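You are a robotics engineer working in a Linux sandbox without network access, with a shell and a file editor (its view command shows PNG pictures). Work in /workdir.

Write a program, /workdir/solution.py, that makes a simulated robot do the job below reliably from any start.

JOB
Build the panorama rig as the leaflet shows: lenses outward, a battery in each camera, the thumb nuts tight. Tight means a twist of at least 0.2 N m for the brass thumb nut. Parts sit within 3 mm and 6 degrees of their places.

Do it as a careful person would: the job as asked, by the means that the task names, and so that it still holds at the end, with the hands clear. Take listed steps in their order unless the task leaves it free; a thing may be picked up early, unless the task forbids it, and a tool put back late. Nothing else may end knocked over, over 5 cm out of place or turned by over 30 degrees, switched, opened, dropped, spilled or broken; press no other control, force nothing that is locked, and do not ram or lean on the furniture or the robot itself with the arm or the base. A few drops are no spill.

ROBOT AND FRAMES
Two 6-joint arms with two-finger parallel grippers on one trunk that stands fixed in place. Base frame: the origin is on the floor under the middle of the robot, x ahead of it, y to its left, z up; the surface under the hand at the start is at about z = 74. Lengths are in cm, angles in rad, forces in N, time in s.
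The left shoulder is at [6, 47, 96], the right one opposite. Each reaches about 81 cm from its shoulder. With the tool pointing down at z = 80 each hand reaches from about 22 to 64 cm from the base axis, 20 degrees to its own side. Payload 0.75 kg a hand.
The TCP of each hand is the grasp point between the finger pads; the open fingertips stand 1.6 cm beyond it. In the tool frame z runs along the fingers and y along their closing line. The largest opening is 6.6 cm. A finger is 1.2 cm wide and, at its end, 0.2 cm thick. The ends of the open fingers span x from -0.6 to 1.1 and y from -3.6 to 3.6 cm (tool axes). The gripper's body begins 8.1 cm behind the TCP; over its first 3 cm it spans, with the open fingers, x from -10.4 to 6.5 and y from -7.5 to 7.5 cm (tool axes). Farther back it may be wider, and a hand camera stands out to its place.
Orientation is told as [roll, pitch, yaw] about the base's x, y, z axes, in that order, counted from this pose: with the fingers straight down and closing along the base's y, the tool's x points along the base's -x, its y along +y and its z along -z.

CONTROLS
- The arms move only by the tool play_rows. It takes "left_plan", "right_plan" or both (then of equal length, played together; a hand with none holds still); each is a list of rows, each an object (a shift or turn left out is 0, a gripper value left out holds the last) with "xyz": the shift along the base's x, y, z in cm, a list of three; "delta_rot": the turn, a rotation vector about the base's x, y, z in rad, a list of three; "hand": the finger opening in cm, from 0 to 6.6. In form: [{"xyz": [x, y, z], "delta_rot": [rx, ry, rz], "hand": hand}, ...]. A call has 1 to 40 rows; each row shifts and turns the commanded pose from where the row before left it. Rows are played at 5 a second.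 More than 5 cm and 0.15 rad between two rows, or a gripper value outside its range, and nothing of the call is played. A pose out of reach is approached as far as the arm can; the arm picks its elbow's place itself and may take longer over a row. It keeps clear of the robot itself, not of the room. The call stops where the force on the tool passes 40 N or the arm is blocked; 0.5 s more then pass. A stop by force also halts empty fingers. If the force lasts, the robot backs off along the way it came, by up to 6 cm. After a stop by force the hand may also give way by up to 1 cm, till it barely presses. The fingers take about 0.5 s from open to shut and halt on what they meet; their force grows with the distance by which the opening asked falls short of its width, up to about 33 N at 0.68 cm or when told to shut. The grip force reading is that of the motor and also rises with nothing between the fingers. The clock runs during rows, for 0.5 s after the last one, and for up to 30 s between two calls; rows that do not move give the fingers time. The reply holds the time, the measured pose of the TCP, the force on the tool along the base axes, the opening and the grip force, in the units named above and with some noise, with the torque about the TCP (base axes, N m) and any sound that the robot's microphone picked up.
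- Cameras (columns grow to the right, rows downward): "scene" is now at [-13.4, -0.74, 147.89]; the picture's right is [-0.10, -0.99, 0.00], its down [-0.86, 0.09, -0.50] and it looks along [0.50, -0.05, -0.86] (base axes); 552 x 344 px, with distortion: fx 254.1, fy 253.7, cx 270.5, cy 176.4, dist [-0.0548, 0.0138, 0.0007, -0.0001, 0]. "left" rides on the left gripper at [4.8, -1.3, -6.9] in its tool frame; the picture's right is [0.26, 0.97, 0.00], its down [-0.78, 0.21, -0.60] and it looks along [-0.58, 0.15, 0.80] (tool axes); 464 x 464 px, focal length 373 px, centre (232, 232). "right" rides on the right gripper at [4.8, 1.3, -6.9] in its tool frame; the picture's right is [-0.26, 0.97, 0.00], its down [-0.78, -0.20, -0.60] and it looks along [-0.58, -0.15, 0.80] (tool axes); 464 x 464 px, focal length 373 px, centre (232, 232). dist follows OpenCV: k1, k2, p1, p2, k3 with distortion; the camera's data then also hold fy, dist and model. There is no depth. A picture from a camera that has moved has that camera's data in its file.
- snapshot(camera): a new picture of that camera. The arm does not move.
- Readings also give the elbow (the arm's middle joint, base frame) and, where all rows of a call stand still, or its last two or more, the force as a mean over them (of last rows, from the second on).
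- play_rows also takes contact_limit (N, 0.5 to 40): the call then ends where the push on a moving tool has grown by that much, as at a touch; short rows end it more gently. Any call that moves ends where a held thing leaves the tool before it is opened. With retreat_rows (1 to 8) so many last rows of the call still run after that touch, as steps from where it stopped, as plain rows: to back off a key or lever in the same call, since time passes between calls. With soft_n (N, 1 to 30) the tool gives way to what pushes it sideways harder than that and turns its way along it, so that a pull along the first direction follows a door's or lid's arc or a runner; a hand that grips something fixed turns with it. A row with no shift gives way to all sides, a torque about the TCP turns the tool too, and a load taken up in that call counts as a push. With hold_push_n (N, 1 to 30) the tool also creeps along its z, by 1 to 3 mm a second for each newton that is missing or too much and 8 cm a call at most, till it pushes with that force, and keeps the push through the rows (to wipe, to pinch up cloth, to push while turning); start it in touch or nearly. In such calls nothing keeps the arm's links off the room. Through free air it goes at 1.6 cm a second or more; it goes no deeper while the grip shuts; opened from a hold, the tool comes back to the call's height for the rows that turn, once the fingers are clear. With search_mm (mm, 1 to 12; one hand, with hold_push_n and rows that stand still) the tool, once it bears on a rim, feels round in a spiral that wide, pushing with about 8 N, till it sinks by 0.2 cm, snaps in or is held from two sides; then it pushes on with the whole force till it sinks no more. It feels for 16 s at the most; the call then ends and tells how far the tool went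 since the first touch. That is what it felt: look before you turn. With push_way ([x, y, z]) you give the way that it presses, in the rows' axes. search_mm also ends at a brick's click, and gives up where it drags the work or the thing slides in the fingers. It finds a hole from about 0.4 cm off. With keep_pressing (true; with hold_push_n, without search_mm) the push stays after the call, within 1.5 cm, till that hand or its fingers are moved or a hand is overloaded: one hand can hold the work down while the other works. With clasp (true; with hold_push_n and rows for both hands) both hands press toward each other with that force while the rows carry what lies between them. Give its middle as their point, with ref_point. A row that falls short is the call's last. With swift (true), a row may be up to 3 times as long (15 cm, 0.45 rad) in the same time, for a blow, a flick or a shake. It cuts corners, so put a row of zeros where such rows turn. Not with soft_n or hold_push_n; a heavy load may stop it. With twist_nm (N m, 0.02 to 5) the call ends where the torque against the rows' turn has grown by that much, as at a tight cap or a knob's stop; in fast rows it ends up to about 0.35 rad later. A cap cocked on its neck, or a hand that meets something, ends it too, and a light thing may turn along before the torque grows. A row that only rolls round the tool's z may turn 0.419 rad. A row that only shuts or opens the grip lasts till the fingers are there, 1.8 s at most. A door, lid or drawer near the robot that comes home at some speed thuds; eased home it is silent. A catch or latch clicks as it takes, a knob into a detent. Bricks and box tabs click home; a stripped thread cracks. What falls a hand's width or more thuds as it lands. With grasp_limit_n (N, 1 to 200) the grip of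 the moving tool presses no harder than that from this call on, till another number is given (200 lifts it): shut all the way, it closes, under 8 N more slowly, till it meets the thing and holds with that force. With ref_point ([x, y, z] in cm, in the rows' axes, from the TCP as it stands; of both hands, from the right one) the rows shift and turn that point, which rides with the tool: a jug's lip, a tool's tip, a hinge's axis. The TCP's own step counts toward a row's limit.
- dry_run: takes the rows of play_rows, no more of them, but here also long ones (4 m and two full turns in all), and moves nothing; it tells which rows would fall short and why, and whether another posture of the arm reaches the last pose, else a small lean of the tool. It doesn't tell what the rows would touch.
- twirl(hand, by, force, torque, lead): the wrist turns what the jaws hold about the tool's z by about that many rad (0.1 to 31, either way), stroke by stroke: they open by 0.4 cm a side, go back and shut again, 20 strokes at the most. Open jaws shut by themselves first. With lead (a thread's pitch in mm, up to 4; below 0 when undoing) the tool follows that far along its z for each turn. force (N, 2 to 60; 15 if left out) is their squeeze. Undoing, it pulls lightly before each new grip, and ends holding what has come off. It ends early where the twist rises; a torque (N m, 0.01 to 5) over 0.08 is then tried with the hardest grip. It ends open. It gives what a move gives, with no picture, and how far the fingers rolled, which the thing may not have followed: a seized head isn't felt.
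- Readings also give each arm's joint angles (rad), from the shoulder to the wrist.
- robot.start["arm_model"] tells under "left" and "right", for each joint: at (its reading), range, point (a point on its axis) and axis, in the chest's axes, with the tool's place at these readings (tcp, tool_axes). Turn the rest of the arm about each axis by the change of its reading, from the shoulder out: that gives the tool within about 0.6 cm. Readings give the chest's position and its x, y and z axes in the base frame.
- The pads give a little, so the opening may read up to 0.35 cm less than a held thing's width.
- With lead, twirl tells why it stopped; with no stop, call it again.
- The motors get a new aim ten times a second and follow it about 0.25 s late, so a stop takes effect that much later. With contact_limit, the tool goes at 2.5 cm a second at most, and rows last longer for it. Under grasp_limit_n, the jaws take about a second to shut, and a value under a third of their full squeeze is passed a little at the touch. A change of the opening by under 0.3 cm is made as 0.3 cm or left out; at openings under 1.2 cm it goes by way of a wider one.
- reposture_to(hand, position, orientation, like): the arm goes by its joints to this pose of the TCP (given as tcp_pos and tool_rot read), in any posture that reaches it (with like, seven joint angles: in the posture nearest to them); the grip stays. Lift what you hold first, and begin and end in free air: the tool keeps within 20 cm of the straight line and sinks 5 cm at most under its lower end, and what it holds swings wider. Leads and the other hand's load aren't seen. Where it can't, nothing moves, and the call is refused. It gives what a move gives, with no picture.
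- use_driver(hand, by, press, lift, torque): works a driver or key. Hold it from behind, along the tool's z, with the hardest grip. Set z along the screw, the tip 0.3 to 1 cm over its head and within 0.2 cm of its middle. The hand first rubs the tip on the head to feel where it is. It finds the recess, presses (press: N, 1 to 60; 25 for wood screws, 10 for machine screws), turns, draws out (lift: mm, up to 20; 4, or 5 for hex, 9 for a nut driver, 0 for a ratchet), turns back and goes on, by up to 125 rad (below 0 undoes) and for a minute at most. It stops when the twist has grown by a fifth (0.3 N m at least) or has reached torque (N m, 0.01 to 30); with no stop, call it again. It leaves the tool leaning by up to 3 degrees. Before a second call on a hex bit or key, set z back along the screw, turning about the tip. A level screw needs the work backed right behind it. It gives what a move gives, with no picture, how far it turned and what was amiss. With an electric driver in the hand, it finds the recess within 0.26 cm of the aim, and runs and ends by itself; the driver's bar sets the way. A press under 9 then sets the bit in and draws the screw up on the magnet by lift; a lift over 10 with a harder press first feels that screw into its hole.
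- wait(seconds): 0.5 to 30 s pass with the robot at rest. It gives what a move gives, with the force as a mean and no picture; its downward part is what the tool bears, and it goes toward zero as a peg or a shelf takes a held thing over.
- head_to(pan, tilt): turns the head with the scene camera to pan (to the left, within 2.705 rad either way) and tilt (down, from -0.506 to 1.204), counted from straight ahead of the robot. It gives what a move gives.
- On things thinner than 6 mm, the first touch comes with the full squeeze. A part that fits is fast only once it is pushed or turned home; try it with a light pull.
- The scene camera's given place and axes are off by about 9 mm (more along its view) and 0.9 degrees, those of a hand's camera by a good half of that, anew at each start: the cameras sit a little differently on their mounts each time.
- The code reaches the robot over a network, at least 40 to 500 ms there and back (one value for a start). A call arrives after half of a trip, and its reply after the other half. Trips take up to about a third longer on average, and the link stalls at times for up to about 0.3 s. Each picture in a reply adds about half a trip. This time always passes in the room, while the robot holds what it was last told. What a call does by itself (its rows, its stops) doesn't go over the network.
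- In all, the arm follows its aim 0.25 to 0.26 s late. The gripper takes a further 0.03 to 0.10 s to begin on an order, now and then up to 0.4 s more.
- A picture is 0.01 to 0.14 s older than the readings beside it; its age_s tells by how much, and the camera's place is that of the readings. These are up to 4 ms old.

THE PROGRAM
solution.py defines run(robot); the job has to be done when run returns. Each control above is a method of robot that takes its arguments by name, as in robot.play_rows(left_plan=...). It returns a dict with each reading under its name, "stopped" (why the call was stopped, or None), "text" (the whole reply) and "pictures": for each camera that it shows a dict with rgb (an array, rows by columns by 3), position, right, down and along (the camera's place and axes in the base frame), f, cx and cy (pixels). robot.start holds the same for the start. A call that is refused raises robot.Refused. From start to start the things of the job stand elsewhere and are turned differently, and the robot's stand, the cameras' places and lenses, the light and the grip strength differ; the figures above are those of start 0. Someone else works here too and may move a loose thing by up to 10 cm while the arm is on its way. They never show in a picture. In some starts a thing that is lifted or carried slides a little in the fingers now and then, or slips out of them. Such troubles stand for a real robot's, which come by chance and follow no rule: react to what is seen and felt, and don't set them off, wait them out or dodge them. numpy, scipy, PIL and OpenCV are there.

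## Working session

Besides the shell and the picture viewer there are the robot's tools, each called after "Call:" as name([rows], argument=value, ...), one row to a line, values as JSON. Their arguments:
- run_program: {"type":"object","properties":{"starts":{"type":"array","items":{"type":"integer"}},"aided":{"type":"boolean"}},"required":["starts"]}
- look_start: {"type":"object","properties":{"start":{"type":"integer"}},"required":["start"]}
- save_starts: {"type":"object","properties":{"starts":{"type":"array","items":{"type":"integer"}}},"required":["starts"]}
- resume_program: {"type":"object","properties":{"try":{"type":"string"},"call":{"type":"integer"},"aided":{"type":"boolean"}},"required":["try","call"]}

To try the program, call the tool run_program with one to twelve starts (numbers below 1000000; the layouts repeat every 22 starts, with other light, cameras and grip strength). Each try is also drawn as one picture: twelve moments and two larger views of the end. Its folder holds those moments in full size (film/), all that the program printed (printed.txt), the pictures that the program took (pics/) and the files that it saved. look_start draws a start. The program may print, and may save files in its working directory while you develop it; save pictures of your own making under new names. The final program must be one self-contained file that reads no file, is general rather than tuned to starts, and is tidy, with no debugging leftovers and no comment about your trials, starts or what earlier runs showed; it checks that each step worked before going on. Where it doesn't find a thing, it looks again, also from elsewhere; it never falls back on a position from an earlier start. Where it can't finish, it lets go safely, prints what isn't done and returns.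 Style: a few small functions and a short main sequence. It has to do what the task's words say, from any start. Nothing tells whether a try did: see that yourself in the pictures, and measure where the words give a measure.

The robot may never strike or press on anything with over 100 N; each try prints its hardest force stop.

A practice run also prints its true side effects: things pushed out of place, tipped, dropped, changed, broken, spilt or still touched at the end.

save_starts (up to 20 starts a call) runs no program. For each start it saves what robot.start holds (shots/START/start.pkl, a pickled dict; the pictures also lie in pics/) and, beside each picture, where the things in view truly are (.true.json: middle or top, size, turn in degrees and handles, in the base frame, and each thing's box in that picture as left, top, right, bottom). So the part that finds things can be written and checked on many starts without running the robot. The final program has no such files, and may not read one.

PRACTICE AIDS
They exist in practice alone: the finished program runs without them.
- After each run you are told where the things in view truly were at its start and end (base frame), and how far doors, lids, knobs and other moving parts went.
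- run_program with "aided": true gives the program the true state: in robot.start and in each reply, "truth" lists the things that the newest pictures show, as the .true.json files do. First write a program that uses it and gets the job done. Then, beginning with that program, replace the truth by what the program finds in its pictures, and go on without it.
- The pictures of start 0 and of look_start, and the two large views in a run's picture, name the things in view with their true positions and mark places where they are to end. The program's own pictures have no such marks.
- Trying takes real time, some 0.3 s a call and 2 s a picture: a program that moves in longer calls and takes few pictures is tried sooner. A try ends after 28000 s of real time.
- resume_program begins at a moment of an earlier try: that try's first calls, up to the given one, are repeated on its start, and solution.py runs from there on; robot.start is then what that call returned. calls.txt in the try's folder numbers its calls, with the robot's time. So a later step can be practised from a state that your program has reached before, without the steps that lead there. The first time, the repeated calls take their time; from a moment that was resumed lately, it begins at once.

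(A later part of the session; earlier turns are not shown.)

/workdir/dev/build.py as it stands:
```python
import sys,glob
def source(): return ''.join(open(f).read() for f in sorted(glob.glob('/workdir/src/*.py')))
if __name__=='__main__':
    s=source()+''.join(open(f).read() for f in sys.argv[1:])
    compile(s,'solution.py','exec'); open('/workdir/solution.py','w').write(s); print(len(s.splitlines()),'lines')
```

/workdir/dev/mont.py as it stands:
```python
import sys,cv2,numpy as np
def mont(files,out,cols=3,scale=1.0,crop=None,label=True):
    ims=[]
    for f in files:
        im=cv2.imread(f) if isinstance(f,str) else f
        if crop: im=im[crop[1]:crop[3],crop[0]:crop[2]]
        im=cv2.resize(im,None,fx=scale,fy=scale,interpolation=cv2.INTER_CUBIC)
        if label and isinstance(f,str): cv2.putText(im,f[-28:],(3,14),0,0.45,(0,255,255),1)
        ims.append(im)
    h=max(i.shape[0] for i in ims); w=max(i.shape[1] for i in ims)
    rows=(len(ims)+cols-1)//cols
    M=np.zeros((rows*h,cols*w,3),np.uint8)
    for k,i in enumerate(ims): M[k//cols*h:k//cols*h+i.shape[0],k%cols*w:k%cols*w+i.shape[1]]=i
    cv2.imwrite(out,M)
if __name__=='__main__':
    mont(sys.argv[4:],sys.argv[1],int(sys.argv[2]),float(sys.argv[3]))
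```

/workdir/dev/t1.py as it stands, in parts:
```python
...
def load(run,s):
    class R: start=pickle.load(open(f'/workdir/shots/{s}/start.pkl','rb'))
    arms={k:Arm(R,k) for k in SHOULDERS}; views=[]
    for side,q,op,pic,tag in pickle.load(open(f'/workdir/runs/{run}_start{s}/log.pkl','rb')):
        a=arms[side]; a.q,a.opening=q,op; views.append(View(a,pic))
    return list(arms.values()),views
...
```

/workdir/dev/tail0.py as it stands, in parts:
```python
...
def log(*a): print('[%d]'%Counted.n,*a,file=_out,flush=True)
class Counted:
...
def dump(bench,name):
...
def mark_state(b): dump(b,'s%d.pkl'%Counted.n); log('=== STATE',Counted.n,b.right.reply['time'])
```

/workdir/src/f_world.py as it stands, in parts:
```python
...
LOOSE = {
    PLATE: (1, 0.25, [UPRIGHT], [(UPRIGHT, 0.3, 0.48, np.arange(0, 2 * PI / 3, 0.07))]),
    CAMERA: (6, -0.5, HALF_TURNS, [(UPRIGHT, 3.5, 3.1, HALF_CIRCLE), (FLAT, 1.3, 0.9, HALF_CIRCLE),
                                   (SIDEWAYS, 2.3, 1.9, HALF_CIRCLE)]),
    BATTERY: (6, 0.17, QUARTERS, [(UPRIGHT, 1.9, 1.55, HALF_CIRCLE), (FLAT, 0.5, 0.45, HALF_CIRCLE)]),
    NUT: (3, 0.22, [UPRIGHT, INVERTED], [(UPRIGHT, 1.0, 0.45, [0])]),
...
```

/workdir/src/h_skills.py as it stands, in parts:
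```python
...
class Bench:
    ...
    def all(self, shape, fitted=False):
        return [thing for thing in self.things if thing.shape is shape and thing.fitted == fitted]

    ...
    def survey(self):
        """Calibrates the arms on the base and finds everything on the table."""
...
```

Call:
resume_program(try="013_start0", call=81)

```text
start 0: the program crashed; ended at 573 s after 170 calls; force stops 0; side effects: none; picture: runs/014_start0/film.png
truly, at the start (base frame, cm): rig base middle [48.0, -7.0, 79.9], turned -90.0 degrees; rig camera middle [45.4, 22.1, 78.1], turned 17.0 degrees; teal battery middle [43.4, 10.4, 76.5], turned 116.0 degrees; rig camera middle [60.5, 22.6, 78.1], turned -173.0 degrees; teal battery middle [37.1, 28.7, 76.5], turned 150.0 degrees; rig camera middle [32.0, -15.6, 78.1], turned -147.0 degrees; teal battery middle [39.8, 19.6, 76.5], turned 48.0 degrees; rig camera middle [51.9, 28.9, 78.1], turned -124.0 degrees; teal battery middle [29.5, -1.9, 76.5], turned 156.0 degrees; rig camera middle [65.3, 13.7, 75.5], turned 113.0 degrees; teal battery middle [58.1, 15.3, 76.5], turned 169.0 degrees; rig camera middle [29.6, 2.9, 78.1], turned -173.0 degrees; teal battery middle [36.8, 5.7, 76.5], turned 126.0 degrees; blue top plate middle [47.0, -26.6, 76.2], turned -78.0 degrees; spacer tube middle [33.5, -23.0, 79.5], turned -90.0 degrees; spacer tube middle [33.5, -28.0, 79.5], turned -90.0 degrees
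truly, at the end (base frame, cm): rig base middle [48.3, -29.8, 79.9], turned 52.0 degrees; rig camera middle [42.0, -28.9, 79.1], turned -99.0 degrees; teal battery middle [43.4, 10.4, 76.5], turned 116.0 degrees; rig camera middle [50.6, -35.6, 79.1], turned 22.0 degrees; teal battery middle [37.1, 28.7, 76.5], turned 150.0 degrees; rig camera middle [44.4, -34.7, 79.1], turned -38.0 degrees; teal battery middle [39.8, 19.6, 76.5], turned 48.0 degrees; rig camera middle [45.9, -24.0, 79.1], turned -158.0 degrees; teal battery middle [29.5, -1.9, 76.5], turned 156.0 degrees; rig camera middle [65.3, 13.7, 75.5], turned 113.0 degrees; teal battery middle [58.1, 15.3, 76.5], turned 169.0 degrees; rig camera middle [54.5, -30.8, 79.1], turned 81.0 degrees; teal battery middle [36.8, 5.7, 76.5], turned 126.0 degrees; blue top plate middle [29.6, -56.1, 75.4], turned -150.0 degrees; spacer tube middle [33.5, -23.0, 79.5], turned -90.0 degrees; spacer tube middle [33.5, -28.0, 79.5], turned -90.0 degrees
Traceback (most recent call last):
  File "solution.py", line 1282, in run
    install(b,CAMERA)
    ~~~~~~~^^^^^^^^^^
  File "solution.py", line 1208, in install
    arm, k = bench.fetch(bench.all(shape), [shift(Z * short) @ host.pose @ seat for host, seat in seats], bench.right)
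             ~~~~~~~~~~~^^^^^^^^^^^^^^^^^^^^^^^^^^^^^^^^^^^^^^^^^^^^^^^^^^^^^^^^^^^^^^^^^^^^^^^^^^^^^^^^^^^^^^^^^^^^^^
  File "solution.py", line 1131, in fetch
    raise Stuck(f'no way was found to take the {shape.name}')
<run_path>.Stuck: no way was found to take the camera
```

```bash
cd /workdir && cut -c1-170 runs/014_start0/log.txt | sed 's/  */ /g'; python3 dev/mont.py view/a.png 4 0.4 $(ls runs/014_start0/ov/*.jpg | tail -n +4 | head -12)
```

```text
[81] site [ 48.75 -30. 74.8 ] 46.00611372415627 ['plate']
[81] route plate [2.]
[81] leg plate [ 48.69 -26.63 74.71] right -> [ 30.5 -57.25 74. ] 0
[84] refit plate 0.83 122 [-0.05 0.02 0.12] [ 0.22 0.04 -0.12]
[87] shut plate right [ 0.1 -0.03 -0. ] 2.68 2.8 lean 0
[91] hold plate 0.80 52 [-0.06 0.02 -0.07] [-0.69 -0.26 0.13] 2.68
[93] down [ 0.09 -0.08 0.03]
[96] refit plate 0.85 119 [-0.03 0.06 0.06] [-0.16 0.05 -0.55]
[96] site [ 48.75 -30. 74.8 ] 46.00611372415627 []
[96] route base [2.88]
[96] leg base [48.66 -7.22 74.8 ] right -> [ 48.75 -30. 74.8 ] 0
[99] refit base 0.91 167 [-0.02 -0. 0.04] [-0.04 0.01 -0.07]
[105] shut base right [-0.06 -0.19 -0.2 ] 3.19 3.18 lean 14
[110] hold base 0.77 99 [-0.02 -0. -0.07] [ 0.02 0.18 -0.33] 3.19
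[112] down [ 0.07 -0.08 0.06]
[115] refit base 0.93 170 [-0.02 -0.03 0.05] [-0.15 0.07 -0.23]
[115] site [ 48.75 -30. 74.8 ] 46.00611372415627 []
[115] === STATE 115 280.4
[115] route camera [2.22 2.22 6.41 6.41 6.42 inf]
[115] leg camera [ 32.82 -16.07 78.15] right -> [ 45.1 -34.76 79.04] 1
[117] refit camera 0.88 59 [-0.02 0.04 0.03] [ 0. -0. 0.08]
[123] shut camera right [ 0.09 -0.03 0.01] 3.02 3.15 lean 0
[127] hold camera 0.88 60 [-0.01 0.01 -0.05] [ 0.03 -0.33 -0.09] 3.02
[127] refit base 0.87 50 [-0.01 0.04 0.02] [ 0.01 -0.02 0.06]
[128] ready off mm [-0.12 0.19 4.66] rot [ 0.08 0.02 -0.19] F [1.6, -1.3, 2.5] None
[129] peck off mm [ 0.66 0.47 -8.22] rot [-0.02 0.18 -0.21] F [1.1, -0.2, 2.3] None
[130] down off mm [ 0.73 0.18 -10.49] rot [-0.07 0.1 -0.18] F [-3.8, -2.1, 11.3] None
[133] refit camera 0.87 56 [0.05 0.03 0.11] [0.28 0.07 0.11]
[133] === STATE 133 316.8
[133] route camera [2.22 6.41 6.41 6.41 inf]
[133] leg camera [30.29 2.43 78.12] right -> [ 54.69 -30.94 79.04] 2
[135] refit camera 0.89 60 [0.01 0.03 0.04] [0.13 0.27 0.08]
[138] shut camera right [ 0. 0.04 -0.07] 3.02 3.15 lean 0
[142] hold camera 0.87 61 [ 0.01 -0.01 -0.01] [ 0.55 -0.15 -0.05] 3.02
[142] refit base 0.90 52 [ 0.02 -0.02 0. ] [ 0.02 -0.07 -0.07]
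[144] ready off mm [ 0.01 -0.21 2.4 ] rot [-0.18 0.03 -0.1 ] F [2.5, 0.4, -5.1] None
[145] peck off mm [ 0.3 -0.61 -6.9 ] rot [ 0.07 -0.05 -0.3 ] F [0.1, -0.2, 2.6] None
[146] down off mm [ 0.37 -0.68 -10.6 ] rot [ 0.09 -0.05 -0.39] F [1.1, 1.5, 10.2] None
[149] refit camera 0.89 57 [ 0.09 -0.01 0.13] [ 0.4 -0.22 -0.46]
[149] === STATE 149 350.5
[149] route camera [6.41 6.41 6.41 inf]
[149] leg camera [52.89 28.46 78.09] left -> [39.75 -3.75 78.1 ] None
[152] refit camera 0.80 59 [ 0.05 -0.01 0.05] [-0.37 -0.49 -0.17]
[155] shut camera left [ 0.06 -0.06 -0.09] 3.02 3.15 lean 15
[158] hold camera 0.69 51 [-0.01 0. -0.18] [-0.23 -0.18 -0.19] 3.02
[160] down [ 0.03 -0.16 0.07]
[163] refit camera 0.80 59 [ 0.01 -0.02 0.03] [ 0.01 -0.21 0.39]
[163] === STATE 163 356.6
[163] route camera [2.01 7.08 7.08 inf]
[163] leg camera [39.8 -3.93 78.13] right -> [ 46.63 -24.55 79.04] 3
[166] refit camera 0.89 60 [-0.04 0.04 0.04] [-0.1 0.11 -0.04]
[169] shut camera right [-0.02 -0.08 0.01] 3.02 3.15 lean 0
[173] hold camera 0.86 61 [ 0. 0.01 -0.03] [-0.34 0.02 0.05] 3.02
[173] refit base 0.88 44 [ 0.02 0.02 -0.01] [-0.06 0.01 0. ]
[174] ready off mm [ 0.63 -0.21 4.83] rot [ 0.34 0.09 -0.22] F [1.6, 0.0, 3.1] None
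[175] peck off mm [-0.46 0.05 -7.9 ] rot [-0.34 0. 0.18] F [0.8, 0.3, 2.5] None
[176] down off mm [ 0.05 0.16 -10.08] rot [-0.27 -0.15 0.27] F [1.0, -1.1, 11.9] None
[179] refit camera 0.86 62 [-0.06 0.03 0.17] [0.27 0.38 0.15]
[179] === STATE 179 416.4
[179] route camera [6.62 6.62 inf]
[179] leg camera [46.07 22.19 78.08] left -> [39.75 -3.75 78.1 ] None
[183] refit camera 0.80 59 [-0.01 0.05 0.06] [1.09 0.29 0.12]
[187] shut camera left [-0.04 0.21 -0.07] 3.02 3.15 lean 15
[191] hold camera 0.73 51 [-0.01 0.02 -0.03] [-0.03 -0.04 0.42] 3.02
[193] down [ 0.02 -0.09 0.12]
[196] refit camera 0.80 59 [ 0.03 -0.01 0.02] [-0.01 -0.21 -0.06]
[196] === STATE 196 421.7
[196] route camera [2.22 7.29 inf]
[196] leg camera [39.8 -3.85 78.12] right -> [ 42.94 -29.18 79.04] 0
[199] refit camera 0.86 66 [-0.03 0.01 0.07] [-0.11 0.26 0.12]
[204] shut camera right [-0.09 -0.2 -0.21] 3.02 3.15 lean 0
[208] hold camera 0.85 61 [-0.03 0.02 -0.07] [-1.18 0.22 0.06] 3.02
[208] refit base 0.78 31 [-0.01 0.03 0.01] [-0.01 0. -0.04]
[213] ready off mm [ 1.15 -0.33 4.13] rot [-0.12 -0.21 -0.25] F [-0.2, -1.0, -6.5] None
[214] peck off mm [-0.36 0.47 -8.02] rot [ 0.09 0.03 -0.26] F [0.8, 0.1, 2.2] None
[215] down off mm [ -0.29 0.65 -10.79] rot [ 0.2 -0.08 -0.18] F [2.2, 0.9, 12.7] None
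[218] refit camera 0.84 63 [-0.05 0.03 0.13] [-0.08 0.22 -0.45]
[218] === STATE 218 502.3
[218] route camera [6.62 inf]
[218] leg camera [61.27 22.03 78.09] left -> [39.75 -3.75 78.1 ] None
[221] refit camera 0.82 86 [0.01 0.02 0.02] [ 0.18 0.03 -0.03]
[224] shut camera left [-0.01 -0.2 -0.06] 3.04 3.15 lean 15
[227] hold camera 0.81 69 [ 0.02 0. -0.06] [ 0.27 0.24 -0.47] 3.04
[229] down [ 0.05 -0.21 0.11]
[232] refit camera 0.83 81 [-0.01 -0.09 0.01] [-0.08 -0.11 -0.1 ]
[232] === STATE 232 507.0
[232] route camera [2.22 inf]
[232] leg camera [39.79 -4.05 78.11] right -> [ 50.99 -35.59 79.07] 0
[235] refit camera 0.81 74 [-0.09 0.01 0.07] [-0.04 1.58 0.07]
[240] shut camera right [0.15 0.09 0.05] 3.04 3.15 lean 1
[244] hold camera 0.77 61 [-0.01 -0.02 0.01] [ 1.7 -0.16 -0.17] 3.04
[244] refit base 0.72 17 [ 0.04 -0.02 0. ] [ 0.07 0.02 -0.38]
[246] ready off mm [0.16 0.15 2.69] rot [0.15 0.08 0.25] F [-10.6, -3.4, -0.2] None
[247] peck off mm [ 0.39 1.24 -6.18] rot [ 0.14 -0.1 0.51] F [0.2, 0.0, 3.3] None
[248] down off mm [ 0.15 0.98 -10.57] rot [0.11 0.02 0.82] F [-0.6, -1.3, 10.4] None
[251] refit camera 0.77 58 [0.02 0.05 0.14] [0.03 0.28 0.68]
[251] === STATE 251 573.1
[251] route camera [inf]
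```

```bash
cd /workdir && cat > dev/x5.py <<'E'
def run(robot):
    robot=Counted(robot); b=Bench(robot)
    b.survey(); dump(b,'survey.pkl'); del b.views
    log({sh.name:len(b.all(sh)) for sh in LOOSE}); mark_state(b)
E
python3 dev/build.py dev/tail0.py dev/x5.py; python3 -c "
import pickle
s=pickle.load(open('shots/0/start.pkl','rb'))
m=s['arm_model']['left']
print([j['range'] for j in (m['joints'] if isinstance(m,dict) and 'joints' in m else m)])"
```

```text
1282 lines
Traceback (most recent call last):
  File "<string>", line 5, in <module>
    print([j['range'] for j in (m['joints'] if isinstance(m,dict) and 'joints' in m else m)])
           ~^^^^^^^^^
TypeError: string indices must be integers, not 'str'
```

Call:
run_program(starts=[1,2,3,4,5,7,8,9])

```text
start 1: the program ran to its end; ended at 205 s after 83 calls; force stops 0; side effects: none; picture: runs/015_start1/film.png
truly, at the start (base frame, cm): rig base middle [49.1, -6.0, 79.9], turned 8.0 degrees; rig camera middle [39.7, 26.3, 78.1], turned -8.0 degrees; teal battery middle [26.4, 20.5, 75.7], turned -100.0 degrees; rig camera middle [48.5, 35.7, 77.7], turned 120.0 degrees; teal battery middle [59.8, 24.1, 76.5], turned -166.0 degrees; rig camera middle [30.5, -8.1, 78.1], turned -40.0 degrees; teal battery middle [41.4, 9.5, 76.5], turned 3.0 degrees; rig camera middle [52.7, 26.0, 78.1], turned -98.0 degrees; teal battery middle [28.3, 25.8, 76.5], turned -26.0 degrees; rig camera middle [43.5, 16.7, 78.1], turned 152.0 degrees; teal battery middle [38.4, 32.9, 76.5], turned 133.0 degrees; rig camera middle [31.2, 2.4, 78.1], turned 144.0 degrees; teal battery middle [58.3, 16.6, 76.5], turned 116.0 degrees; blue top plate middle [56.2, -27.9, 76.2], turned -179.0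 degrees; spacer tube middle [33.5, -23.0, 79.5], turned -90.0 degrees; spacer tube middle [33.5, -28.0, 79.5], turned -90.0 degrees
truly, at the end (base frame, cm): rig base middle [49.1, -6.0, 79.9], turned 8.0 degrees; rig camera middle [39.7, 26.3, 78.1], turned -8.0 degrees; teal battery middle [26.4, 20.5, 75.7], turned -100.0 degrees; rig camera middle [48.5, 35.7, 77.7], turned 120.0 degrees; rig camera middle [30.5, -8.1, 78.1], turned -40.0 degrees; teal battery middle [41.4, 9.5, 76.5], turned 3.0 degrees; rig camera middle [52.7, 26.0, 78.1], turned -98.0 degrees; teal battery middle [28.3, 25.8, 76.5], turned -26.0 degrees; rig camera middle [43.5, 16.7, 78.1], turned 152.0 degrees; teal battery middle [38.4, 32.9, 76.5], turned 133.0 degrees; rig camera middle [31.2, 2.4, 78.1], turned 144.0 degrees; teal battery middle [58.3, 16.6, 76.5], turned 116.0 degrees; blue top plate middle [56.2, -27.9, 76.2], turned -179.0 degrees; spacer tube middle [33.5, -23.0, 79.5], turned -90.0 degrees; spacer tube middle [33.5, -28.0, 79.5], turned -90.0 degrees; spacer tube middle [33.5, -33.0, 79.5], turned -90.0 degrees

start 2: the program ran to its end; ended at 204 s after 84 calls; force stops 0; side effects: none; picture: runs/015_start2/film.png
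truly, at the start (base frame, cm): rig base middle [53.0, -7.0, 79.9], turned -90.0 degrees; rig camera middle [46.6, 28.3, 78.1], turned -118.0 degrees; teal battery middle [68.8, 18.3, 75.6], turned -8.0 degrees; rig camera middle [60.8, 38.6, 77.3], turned 85.0 degrees; teal battery middle [35.0, -3.6, 76.5], turned -147.0 degrees; rig camera middle [50.6, 11.4, 78.1], turned 101.0 degrees; teal battery middle [35.9, 32.8, 76.5], turned -10.0 degrees; rig camera middle [57.1, 26.9, 78.1], turned -54.0 degrees; teal battery middle [31.2, 28.2, 75.7], turned 92.0 degrees; rig camera middle [59.9, 20.4, 78.1], turned 155.0 degrees; teal battery middle [44.5, 13.3, 76.5], turned -135.0 degrees; rig camera middle [65.4, 7.9, 78.1], turned -167.0 degrees; teal battery middle [56.4, 12.4, 76.5], turned -172.0 degrees; blue top plate middle [64.6, -46.3, 76.2], turned 117.0 degrees; spacer tube middle [38.5, -23.0, 79.5], turned -90.0 degrees; spacer tube middle [38.5, -28.0, 79.5], turned -90.0 degrees
truly, at the end (base frame, cm): rig base middle [53.0, -7.0, 79.9], turned -90.0 degrees; rig camera middle [46.6, 28.3, 78.1], turned -118.0 degrees; teal battery middle [35.0, -3.6, 76.5], turned -147.0 degrees; rig camera middle [50.6, 11.4, 78.1], turned 101.0 degrees; teal battery middle [35.9, 32.8, 76.5], turned -10.0 degrees; rig camera middle [57.1, 26.9, 78.1], turned -54.0 degrees; teal battery middle [31.2, 28.2, 75.7], turned 92.0 degrees; rig camera middle [59.9, 20.4, 78.1], turned 155.0 degrees; teal battery middle [44.5, 13.3, 76.5], turned -135.0 degrees; rig camera middle [65.4, 7.9, 78.1], turned -167.0 degrees; teal battery middle [56.4, 12.4, 76.5], turned -172.0 degrees; blue top plate middle [64.6, -46.3, 76.2], turned 117.0 degrees; spacer tube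 middle [38.5, -23.0, 79.5], turned -90.0 degrees; spacer tube middle [38.5, -28.0, 79.5], turned -90.0 degrees; spacer tube middle [38.5, -33.0, 79.5], turned -90.0 degrees; brass thumb nut middle [34.0, -45.9, 75.5], turned 9.0 degrees

start 3: the program ran to its end; ended at 217 s after 85 calls; force stops 0; side effects: none; picture: runs/015_start3/film.png
truly, at the start (base frame, cm): rig base middle [54.4, -0.9, 79.9], turned -87.0 degrees; rig camera middle [52.1, 31.3, 78.1], turned 96.0 degrees; teal battery middle [64.3, 24.4, 76.5], turned 118.0 degrees; rig camera middle [64.9, 16.6, 78.1], turned 176.0 degrees; teal battery middle [44.6, 17.7, 76.5], turned 176.0 degrees; rig camera middle [44.4, 38.0, 78.1], turned 102.0 degrees; teal battery middle [35.6, 11.4, 76.5], turned -26.0 degrees; rig camera middle [57.1, 32.3, 78.1], turned -95.0 degrees; teal battery middle [68.4, 30.7, 74.5], turned 109.0 degrees; rig camera middle [37.4, 3.6, 78.1], turned 67.0 degrees; teal battery middle [43.8, 12.4, 76.5], turned 96.0 degrees; rig camera middle [58.3, 24.8, 78.1], turned -29.0 degrees; teal battery middle [55.9, 37.8, 76.5], turned -166.0 degrees; blue top plate middle [56.2, -22.5, 76.2], turned -12.0 degrees; spacer tube middle [40.9, -17.8, 79.5], turned -87.0 degrees; spacer tube middle [41.2, -22.8, 79.5], turned -87.0 degrees
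truly, at the end (base frame, cm): rig base middle [54.4, -0.9, 79.9], turned -87.0 degrees; rig camera middle [52.1, 31.3, 78.1], turned 96.0 degrees; teal battery middle [64.3, 24.4, 76.5], turned 118.0 degrees; rig camera middle [64.9, 16.6, 78.1], turned 176.0 degrees; teal battery middle [44.6, 17.7, 76.5], turned 176.0 degrees; rig camera middle [44.4, 38.0, 78.1], turned 102.0 degrees; teal battery middle [35.6, 11.4, 76.5], turned -26.0 degrees; rig camera middle [57.1, 32.3, 78.1], turned -95.0 degrees; teal battery middle [68.4, 30.7, 74.5], turned 109.0 degrees; rig camera middle [37.4, 3.6, 78.1], turned 67.0 degrees; teal battery middle [43.8, 12.4, 76.5], turned 96.0 degrees; rig camera middle [58.3, 24.8, 78.1], turned -29.0 degrees; teal battery middle [55.9, 37.8, 76.5], turned -166.0 degrees; blue top plate middle [56.2, -22.5, 76.2], turned -12.0 degrees; spacer tube middle [40.9, -17.8, 79.5], turned -87.0 degrees; spacer tube middle [41.2, -22.8, 79.5], turned -87.0 degrees

start 4: the program ran to its end; ended at 208 s after 85 calls; force stops 0; side effects: none; picture: runs/015_start4/film.png
truly, at the start (base frame, cm): rig base middle [52.9, -9.4, 79.9], turned -92.0 degrees; rig camera middle [49.2, 25.5, 78.1], turned -103.0 degrees; teal battery middle [42.1, 33.2, 74.5], turned 18.0 degrees; rig camera middle [66.1, 23.7, 78.1], turned -23.0 degrees; teal battery middle [63.9, 14.3, 76.5], turned -85.0 degrees; rig camera middle [38.4, -6.4, 78.1], turned -5.0 degrees; teal battery middle [55.0, 3.0, 76.5], turned 51.0 degrees; rig camera middle [56.5, 23.4, 78.1], turned -171.0 degrees; teal battery middle [54.1, 29.2, 76.5], turned 17.0 degrees; rig camera middle [56.6, 10.8, 78.1], turned -47.0 degrees; teal battery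 middle [36.8, -0.7, 76.5], turned -63.0 degrees; rig camera middle [62.8, 35.3, 76.3], turned 163.0 degrees; teal battery middle [30.5, -16.4, 76.1], turned 172.0 degrees; blue top plate middle [58.9, -32.7, 76.2], turned -6.0 degrees; spacer tube middle [37.9, -24.9, 79.5], turned -92.0 degrees; spacer tube middle [37.7, -29.9, 79.5], turned -92.0 degrees
truly, at the end (base frame, cm): rig base middle [52.9, -9.4, 79.9], turned -92.0 degrees; rig camera middle [49.2, 25.5, 78.1], turned -103.0 degrees; teal battery middle [42.1, 33.2, 74.5], turned 18.0 degrees; teal battery middle [63.9, 14.3, 76.5], turned -85.0 degrees; rig camera middle [38.4, -6.4, 78.1], turned -5.0 degrees; teal battery middle [55.0, 3.0, 76.5], turned 51.0 degrees; rig camera middle [56.5, 23.4, 78.1], turned -171.0 degrees; rig camera middle [56.6, 10.8, 78.1], turned -47.0 degrees; teal battery middle [36.8, -0.7, 76.5], turned -63.0 degrees; rig camera middle [62.8, 35.3, 76.3], turned 163.0 degrees; teal battery middle [30.5, -16.4, 76.1], turned 172.0 degrees; blue top plate middle [58.9, -32.7, 76.2], turned -6.0 degrees; spacer tube middle [37.9, -24.9, 79.5], turned -92.0 degrees; spacer tube middle [37.7, -29.9, 79.5], turned -92.0 degrees; spacer tube middle [37.5, -34.9, 79.5], turned -92.0 degrees; brass thumb nut middle [31.2, -22.6, 75.1], turned 37.0 degrees

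start 5: the program ran to its end; ended at 233 s after 85 calls; force stops 0; side effects: none; picture: runs/015_start5/film.png
truly, at the start (base frame, cm): rig base middle [52.0, -6.9, 79.9], turned -90.0 degrees; rig camera middle [45.4, 27.5, 78.1], turned -178.0 degrees; teal battery middle [39.0, 30.0, 76.5], turned -89.0 degrees; rig camera middle [56.9, 35.6, 77.7], turned 86.0 degrees; teal battery middle [49.3, 9.5, 76.5], turned -94.0 degrees; rig camera middle [33.9, 34.6, 77.8], turned -83.0 degrees; teal battery middle [50.3, 32.1, 76.5], turned 155.0 degrees; rig camera middle [56.7, 26.1, 78.1], turned -98.0 degrees; teal battery middle [55.3, 4.5, 76.5], turned -21.0 degrees; rig camera middle [63.5, 29.7, 78.1], turned -160.0 degrees; teal battery middle [47.2, 18.4, 76.5], turned 39.0 degrees; rig camera middle [55.8, 10.5, 78.1], turned 175.0 degrees; teal battery middle [36.3, -4.3, 76.5], turned 67.0 degrees; blue top plate middle [52.4, -29.8, 76.2], turned -70.0 degrees; spacer tube middle [37.5, -22.9, 79.5], turned -90.0 degrees; spacer tube middle [37.5, -27.9, 79.5], turned -90.0 degrees
truly, at the end (base frame, cm): rig base middle [52.0, -6.9, 79.9], turned -90.0 degrees; rig camera middle [45.4, 27.5, 78.1], turned -178.0 degrees; teal battery middle [39.0, 30.0, 76.5], turned -89.0 degrees; rig camera middle [56.9, 35.6, 77.7], turned 86.0 degrees; teal battery middle [49.3, 9.5, 76.5], turned -94.0 degrees; rig camera middle [33.9, 34.6, 77.8], turned -83.0 degrees; teal battery middle [50.3, 32.1, 76.5], turned 155.0 degrees; rig camera middle [56.7, 26.1, 78.1], turned -98.0 degrees; teal battery middle [55.3, 4.5, 76.5], turned -21.0 degrees; teal battery middle [47.2, 18.4, 76.5], turned 39.0 degrees; rig camera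 middle [55.8, 10.5, 78.1], turned 175.0 degrees; teal battery middle [36.3, -4.3, 76.5], turned 67.0 degrees; blue top plate middle [52.4, -29.8, 76.2], turned -70.0 degrees; spacer tube middle [37.5, -22.9, 79.5], turned -90.0 degrees; spacer tube middle [37.5, -27.9, 79.5], turned -90.0 degrees; spacer tube middle [37.5, -32.9, 79.5], turned -90.0 degrees

start 7: the program ran to its end; ended at 205 s after 87 calls; force stops 0; side effects: none; picture: runs/015_start7/film.png
truly, at the start (base frame, cm): rig base middle [53.0, -12.0, 79.9], turned -90.0 degrees; rig camera middle [46.2, 19.4, 78.1], turned -170.0 degrees; teal battery middle [44.0, 1.8, 76.5], turned -82.0 degrees; rig camera middle [54.2, 8.9, 78.1], turned 171.0 degrees; teal battery middle [38.5, -9.6, 76.5], turned 138.0 degrees; rig camera middle [67.8, 24.4, 77.7], turned -176.0 degrees; teal battery middle [33.5, -3.5, 76.5], turned -2.0 degrees; rig camera middle [57.7, 24.3, 78.1], turned -27.0 degrees; teal battery middle [59.0, 30.0, 75.7], turned -151.0 degrees; rig camera middle [44.0, 25.4, 78.1], turned 54.0 degrees; teal battery middle [50.8, 29.6, 75.7], turned -169.0 degrees; rig camera middle [62.0, 5.3, 78.1], turned 104.0 degrees; teal battery middle [32.6, 11.7, 76.5], turned -69.0 degrees; blue top plate middle [53.5, -34.9, 76.2], turned -70.0 degrees; spacer tube middle [38.5, -28.0, 79.5], turned -90.0 degrees; spacer tube middle [38.5, -33.0, 79.5], turned -90.0 degrees
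truly, at the end (base frame, cm): rig base middle [53.0, -12.0, 79.9], turned -90.0 degrees; rig camera middle [46.2, 19.4, 78.1], turned -170.0 degrees; teal battery middle [44.0, 1.8, 76.5], turned -82.0 degrees; rig camera middle [54.2, 8.9, 78.1], turned 171.0 degrees; teal battery middle [38.5, -9.6, 76.5], turned 138.0 degrees; rig camera middle [67.8, 24.4, 77.7], turned -176.0 degrees; teal battery middle [33.5, -3.5, 76.5], turned -2.0 degrees; rig camera middle [57.7, 24.3, 78.1], turned -27.0 degrees; rig camera middle [44.0, 25.4, 78.1], turned 54.0 degrees; teal battery middle [50.8, 29.6, 75.7], turned -169.0 degrees; rig camera middle [62.0, 5.3, 78.1], turned 104.0 degrees; teal battery middle [32.6, 11.7, 76.5], turned -69.0 degrees; blue top plate middle [53.5, -34.9, 76.2], turned -70.0 degrees; spacer tube middle [38.5, -28.0, 79.5], turned -90.0 degrees; spacer tube middle [38.5, -33.0, 79.5], turned -90.0 degrees; spacer tube middle [38.5, -38.0, 79.5], turned -90.0 degrees

start 8: the program ran to its end; ended at 236 s after 82 calls; force stops 0; side effects: none; picture: runs/015_start8/film.png
truly, at the start (base frame, cm): rig base middle [53.0, -2.0, 79.9], turned -90.0 degrees; rig camera middle [44.1, 35.6, 78.1], turned 179.0 degrees; teal battery middle [44.6, 22.7, 76.5], turned -44.0 degrees; rig camera middle [57.4, 12.8, 78.1], turned -123.0 degrees; teal battery middle [65.3, 13.6, 76.5], turned -27.0 degrees; rig camera middle [33.6, 35.5, 78.1], turned -95.0 degrees; teal battery middle [66.2, 32.6, 75.7], turned -95.0 degrees; rig camera middle [51.7, 31.4, 78.1], turned -82.0 degrees; teal battery middle [32.6, -2.2, 76.5], turned -58.0 degrees; rig camera middle [62.5, 21.7, 78.1], turned -74.0 degrees; teal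 battery middle [30.7, 28.8, 75.7], turned 81.0 degrees; rig camera middle [60.5, 37.0, 78.1], turned -164.0 degrees; teal battery middle [37.1, -4.9, 76.5], turned 42.0 degrees; blue top plate middle [53.5, -24.9, 76.2], turned -70.0 degrees; spacer tube middle [38.5, -18.0, 79.5], turned -90.0 degrees; spacer tube middle [38.5, -23.0, 79.5], turned -90.0 degrees
truly, at the end (base frame, cm): rig base middle [53.0, -2.0, 79.9], turned -90.0 degrees; rig camera middle [44.1, 35.6, 78.1], turned 179.0 degrees; teal battery middle [44.6, 22.7, 76.5], turned -44.0 degrees; rig camera middle [57.4, 12.8, 78.1], turned -123.0 degrees; rig camera middle [33.6, 35.5, 78.1], turned -95.0 degrees; rig camera middle [51.7, 31.4, 78.1], turned -82.0 degrees; teal battery middle [32.6, -2.2, 76.5], turned -58.0 degrees; rig camera middle [62.5, 21.7, 78.1], turned -74.0 degrees; teal battery middle [30.7, 28.8, 75.7], turned 81.0 degrees; rig camera middle [60.5, 37.0, 78.1], turned -164.0 degrees; teal battery middle [37.1, -4.9, 76.5], turned 42.0 degrees; blue top plate middle [53.5, -24.9, 76.2], turned -70.0 degrees; spacer tube middle [38.5, -18.0, 79.5], turned -90.0 degrees; spacer tube middle [38.5, -23.0, 79.5], turned -90.0 degrees; spacer tube middle [38.5, -28.0, 79.5], turned -90.0 degrees; brass thumb nut middle [54.9, -41.4, 75.5], turned -116.0 degrees

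start 9: the program ran to its end; ended at 222 s after 88 calls; force stops 0; side effects: none; picture: runs/015_start9/film.png
truly, at the start (base frame, cm): rig base middle [53.5, -11.6, 79.9], turned -89.0 degrees; rig camera middle [51.0, 18.0, 78.1], turned 57.0 degrees; teal battery middle [37.3, 23.1, 76.5], turned 151.0 degrees; rig camera middle [54.5, 30.3, 77.8], turned 101.0 degrees; teal battery middle [49.3, 7.3, 76.5], turned 140.0 degrees; rig camera middle [68.9, 12.7, 75.5], turned -86.0 degrees; teal battery middle [43.5, 26.5, 76.5], turned -70.0 degrees; rig camera middle [57.5, 21.5, 78.1], turned -97.0 degrees; teal battery middle [42.7, 10.9, 76.5], turned -176.0 degrees; rig camera middle [62.7, 28.5, 78.1], turned -89.0 degrees; teal battery middle [31.0, 19.6, 76.1], turned -178.0 degrees; rig camera middle [59.1, 9.1, 78.1], turned 95.0 degrees; teal battery middle [68.9, 19.6, 74.5], turned -123.0 degrees; blue top plate middle [54.4, -34.4, 76.2], turned -69.0 degrees; spacer tube middle [39.3, -27.9, 79.5], turned -89.0 degrees; spacer tube middle [39.4, -32.9, 79.5], turned -89.0 degrees
truly, at the end (base frame, cm): rig base middle [53.5, -11.6, 79.9], turned -89.0 degrees; rig camera middle [51.0, 18.0, 78.1], turned 57.0 degrees; teal battery middle [37.3, 23.1, 76.5], turned 151.0 degrees; rig camera middle [54.5, 30.3, 77.8], turned 101.0 degrees; teal battery middle [49.3, 7.3, 76.5], turned 140.0 degrees; teal battery middle [43.5, 26.5, 76.5], turned -70.0 degrees; rig camera middle [57.5, 21.5, 78.1], turned -97.0 degrees; teal battery middle [42.7, 10.9, 76.5], turned -176.0 degrees; rig camera middle [62.7, 28.5, 78.1], turned -89.0 degrees; teal battery middle [31.0, 19.6, 76.1], turned -178.0 degrees; rig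 camera middle [59.1, 9.1, 78.1], turned 95.0 degrees; blue top plate middle [54.4, -34.4, 76.2], turned -69.0 degrees; spacer tube middle [39.3, -27.9, 79.5], turned -89.0 degrees; spacer tube middle [39.4, -32.9, 79.5], turned -89.0 degrees; spacer tube middle [39.5, -37.8, 79.5], turned -89.0 degrees; brass thumb nut middle [32.7, -29.4, 75.1], turned 84.0 degrees
```

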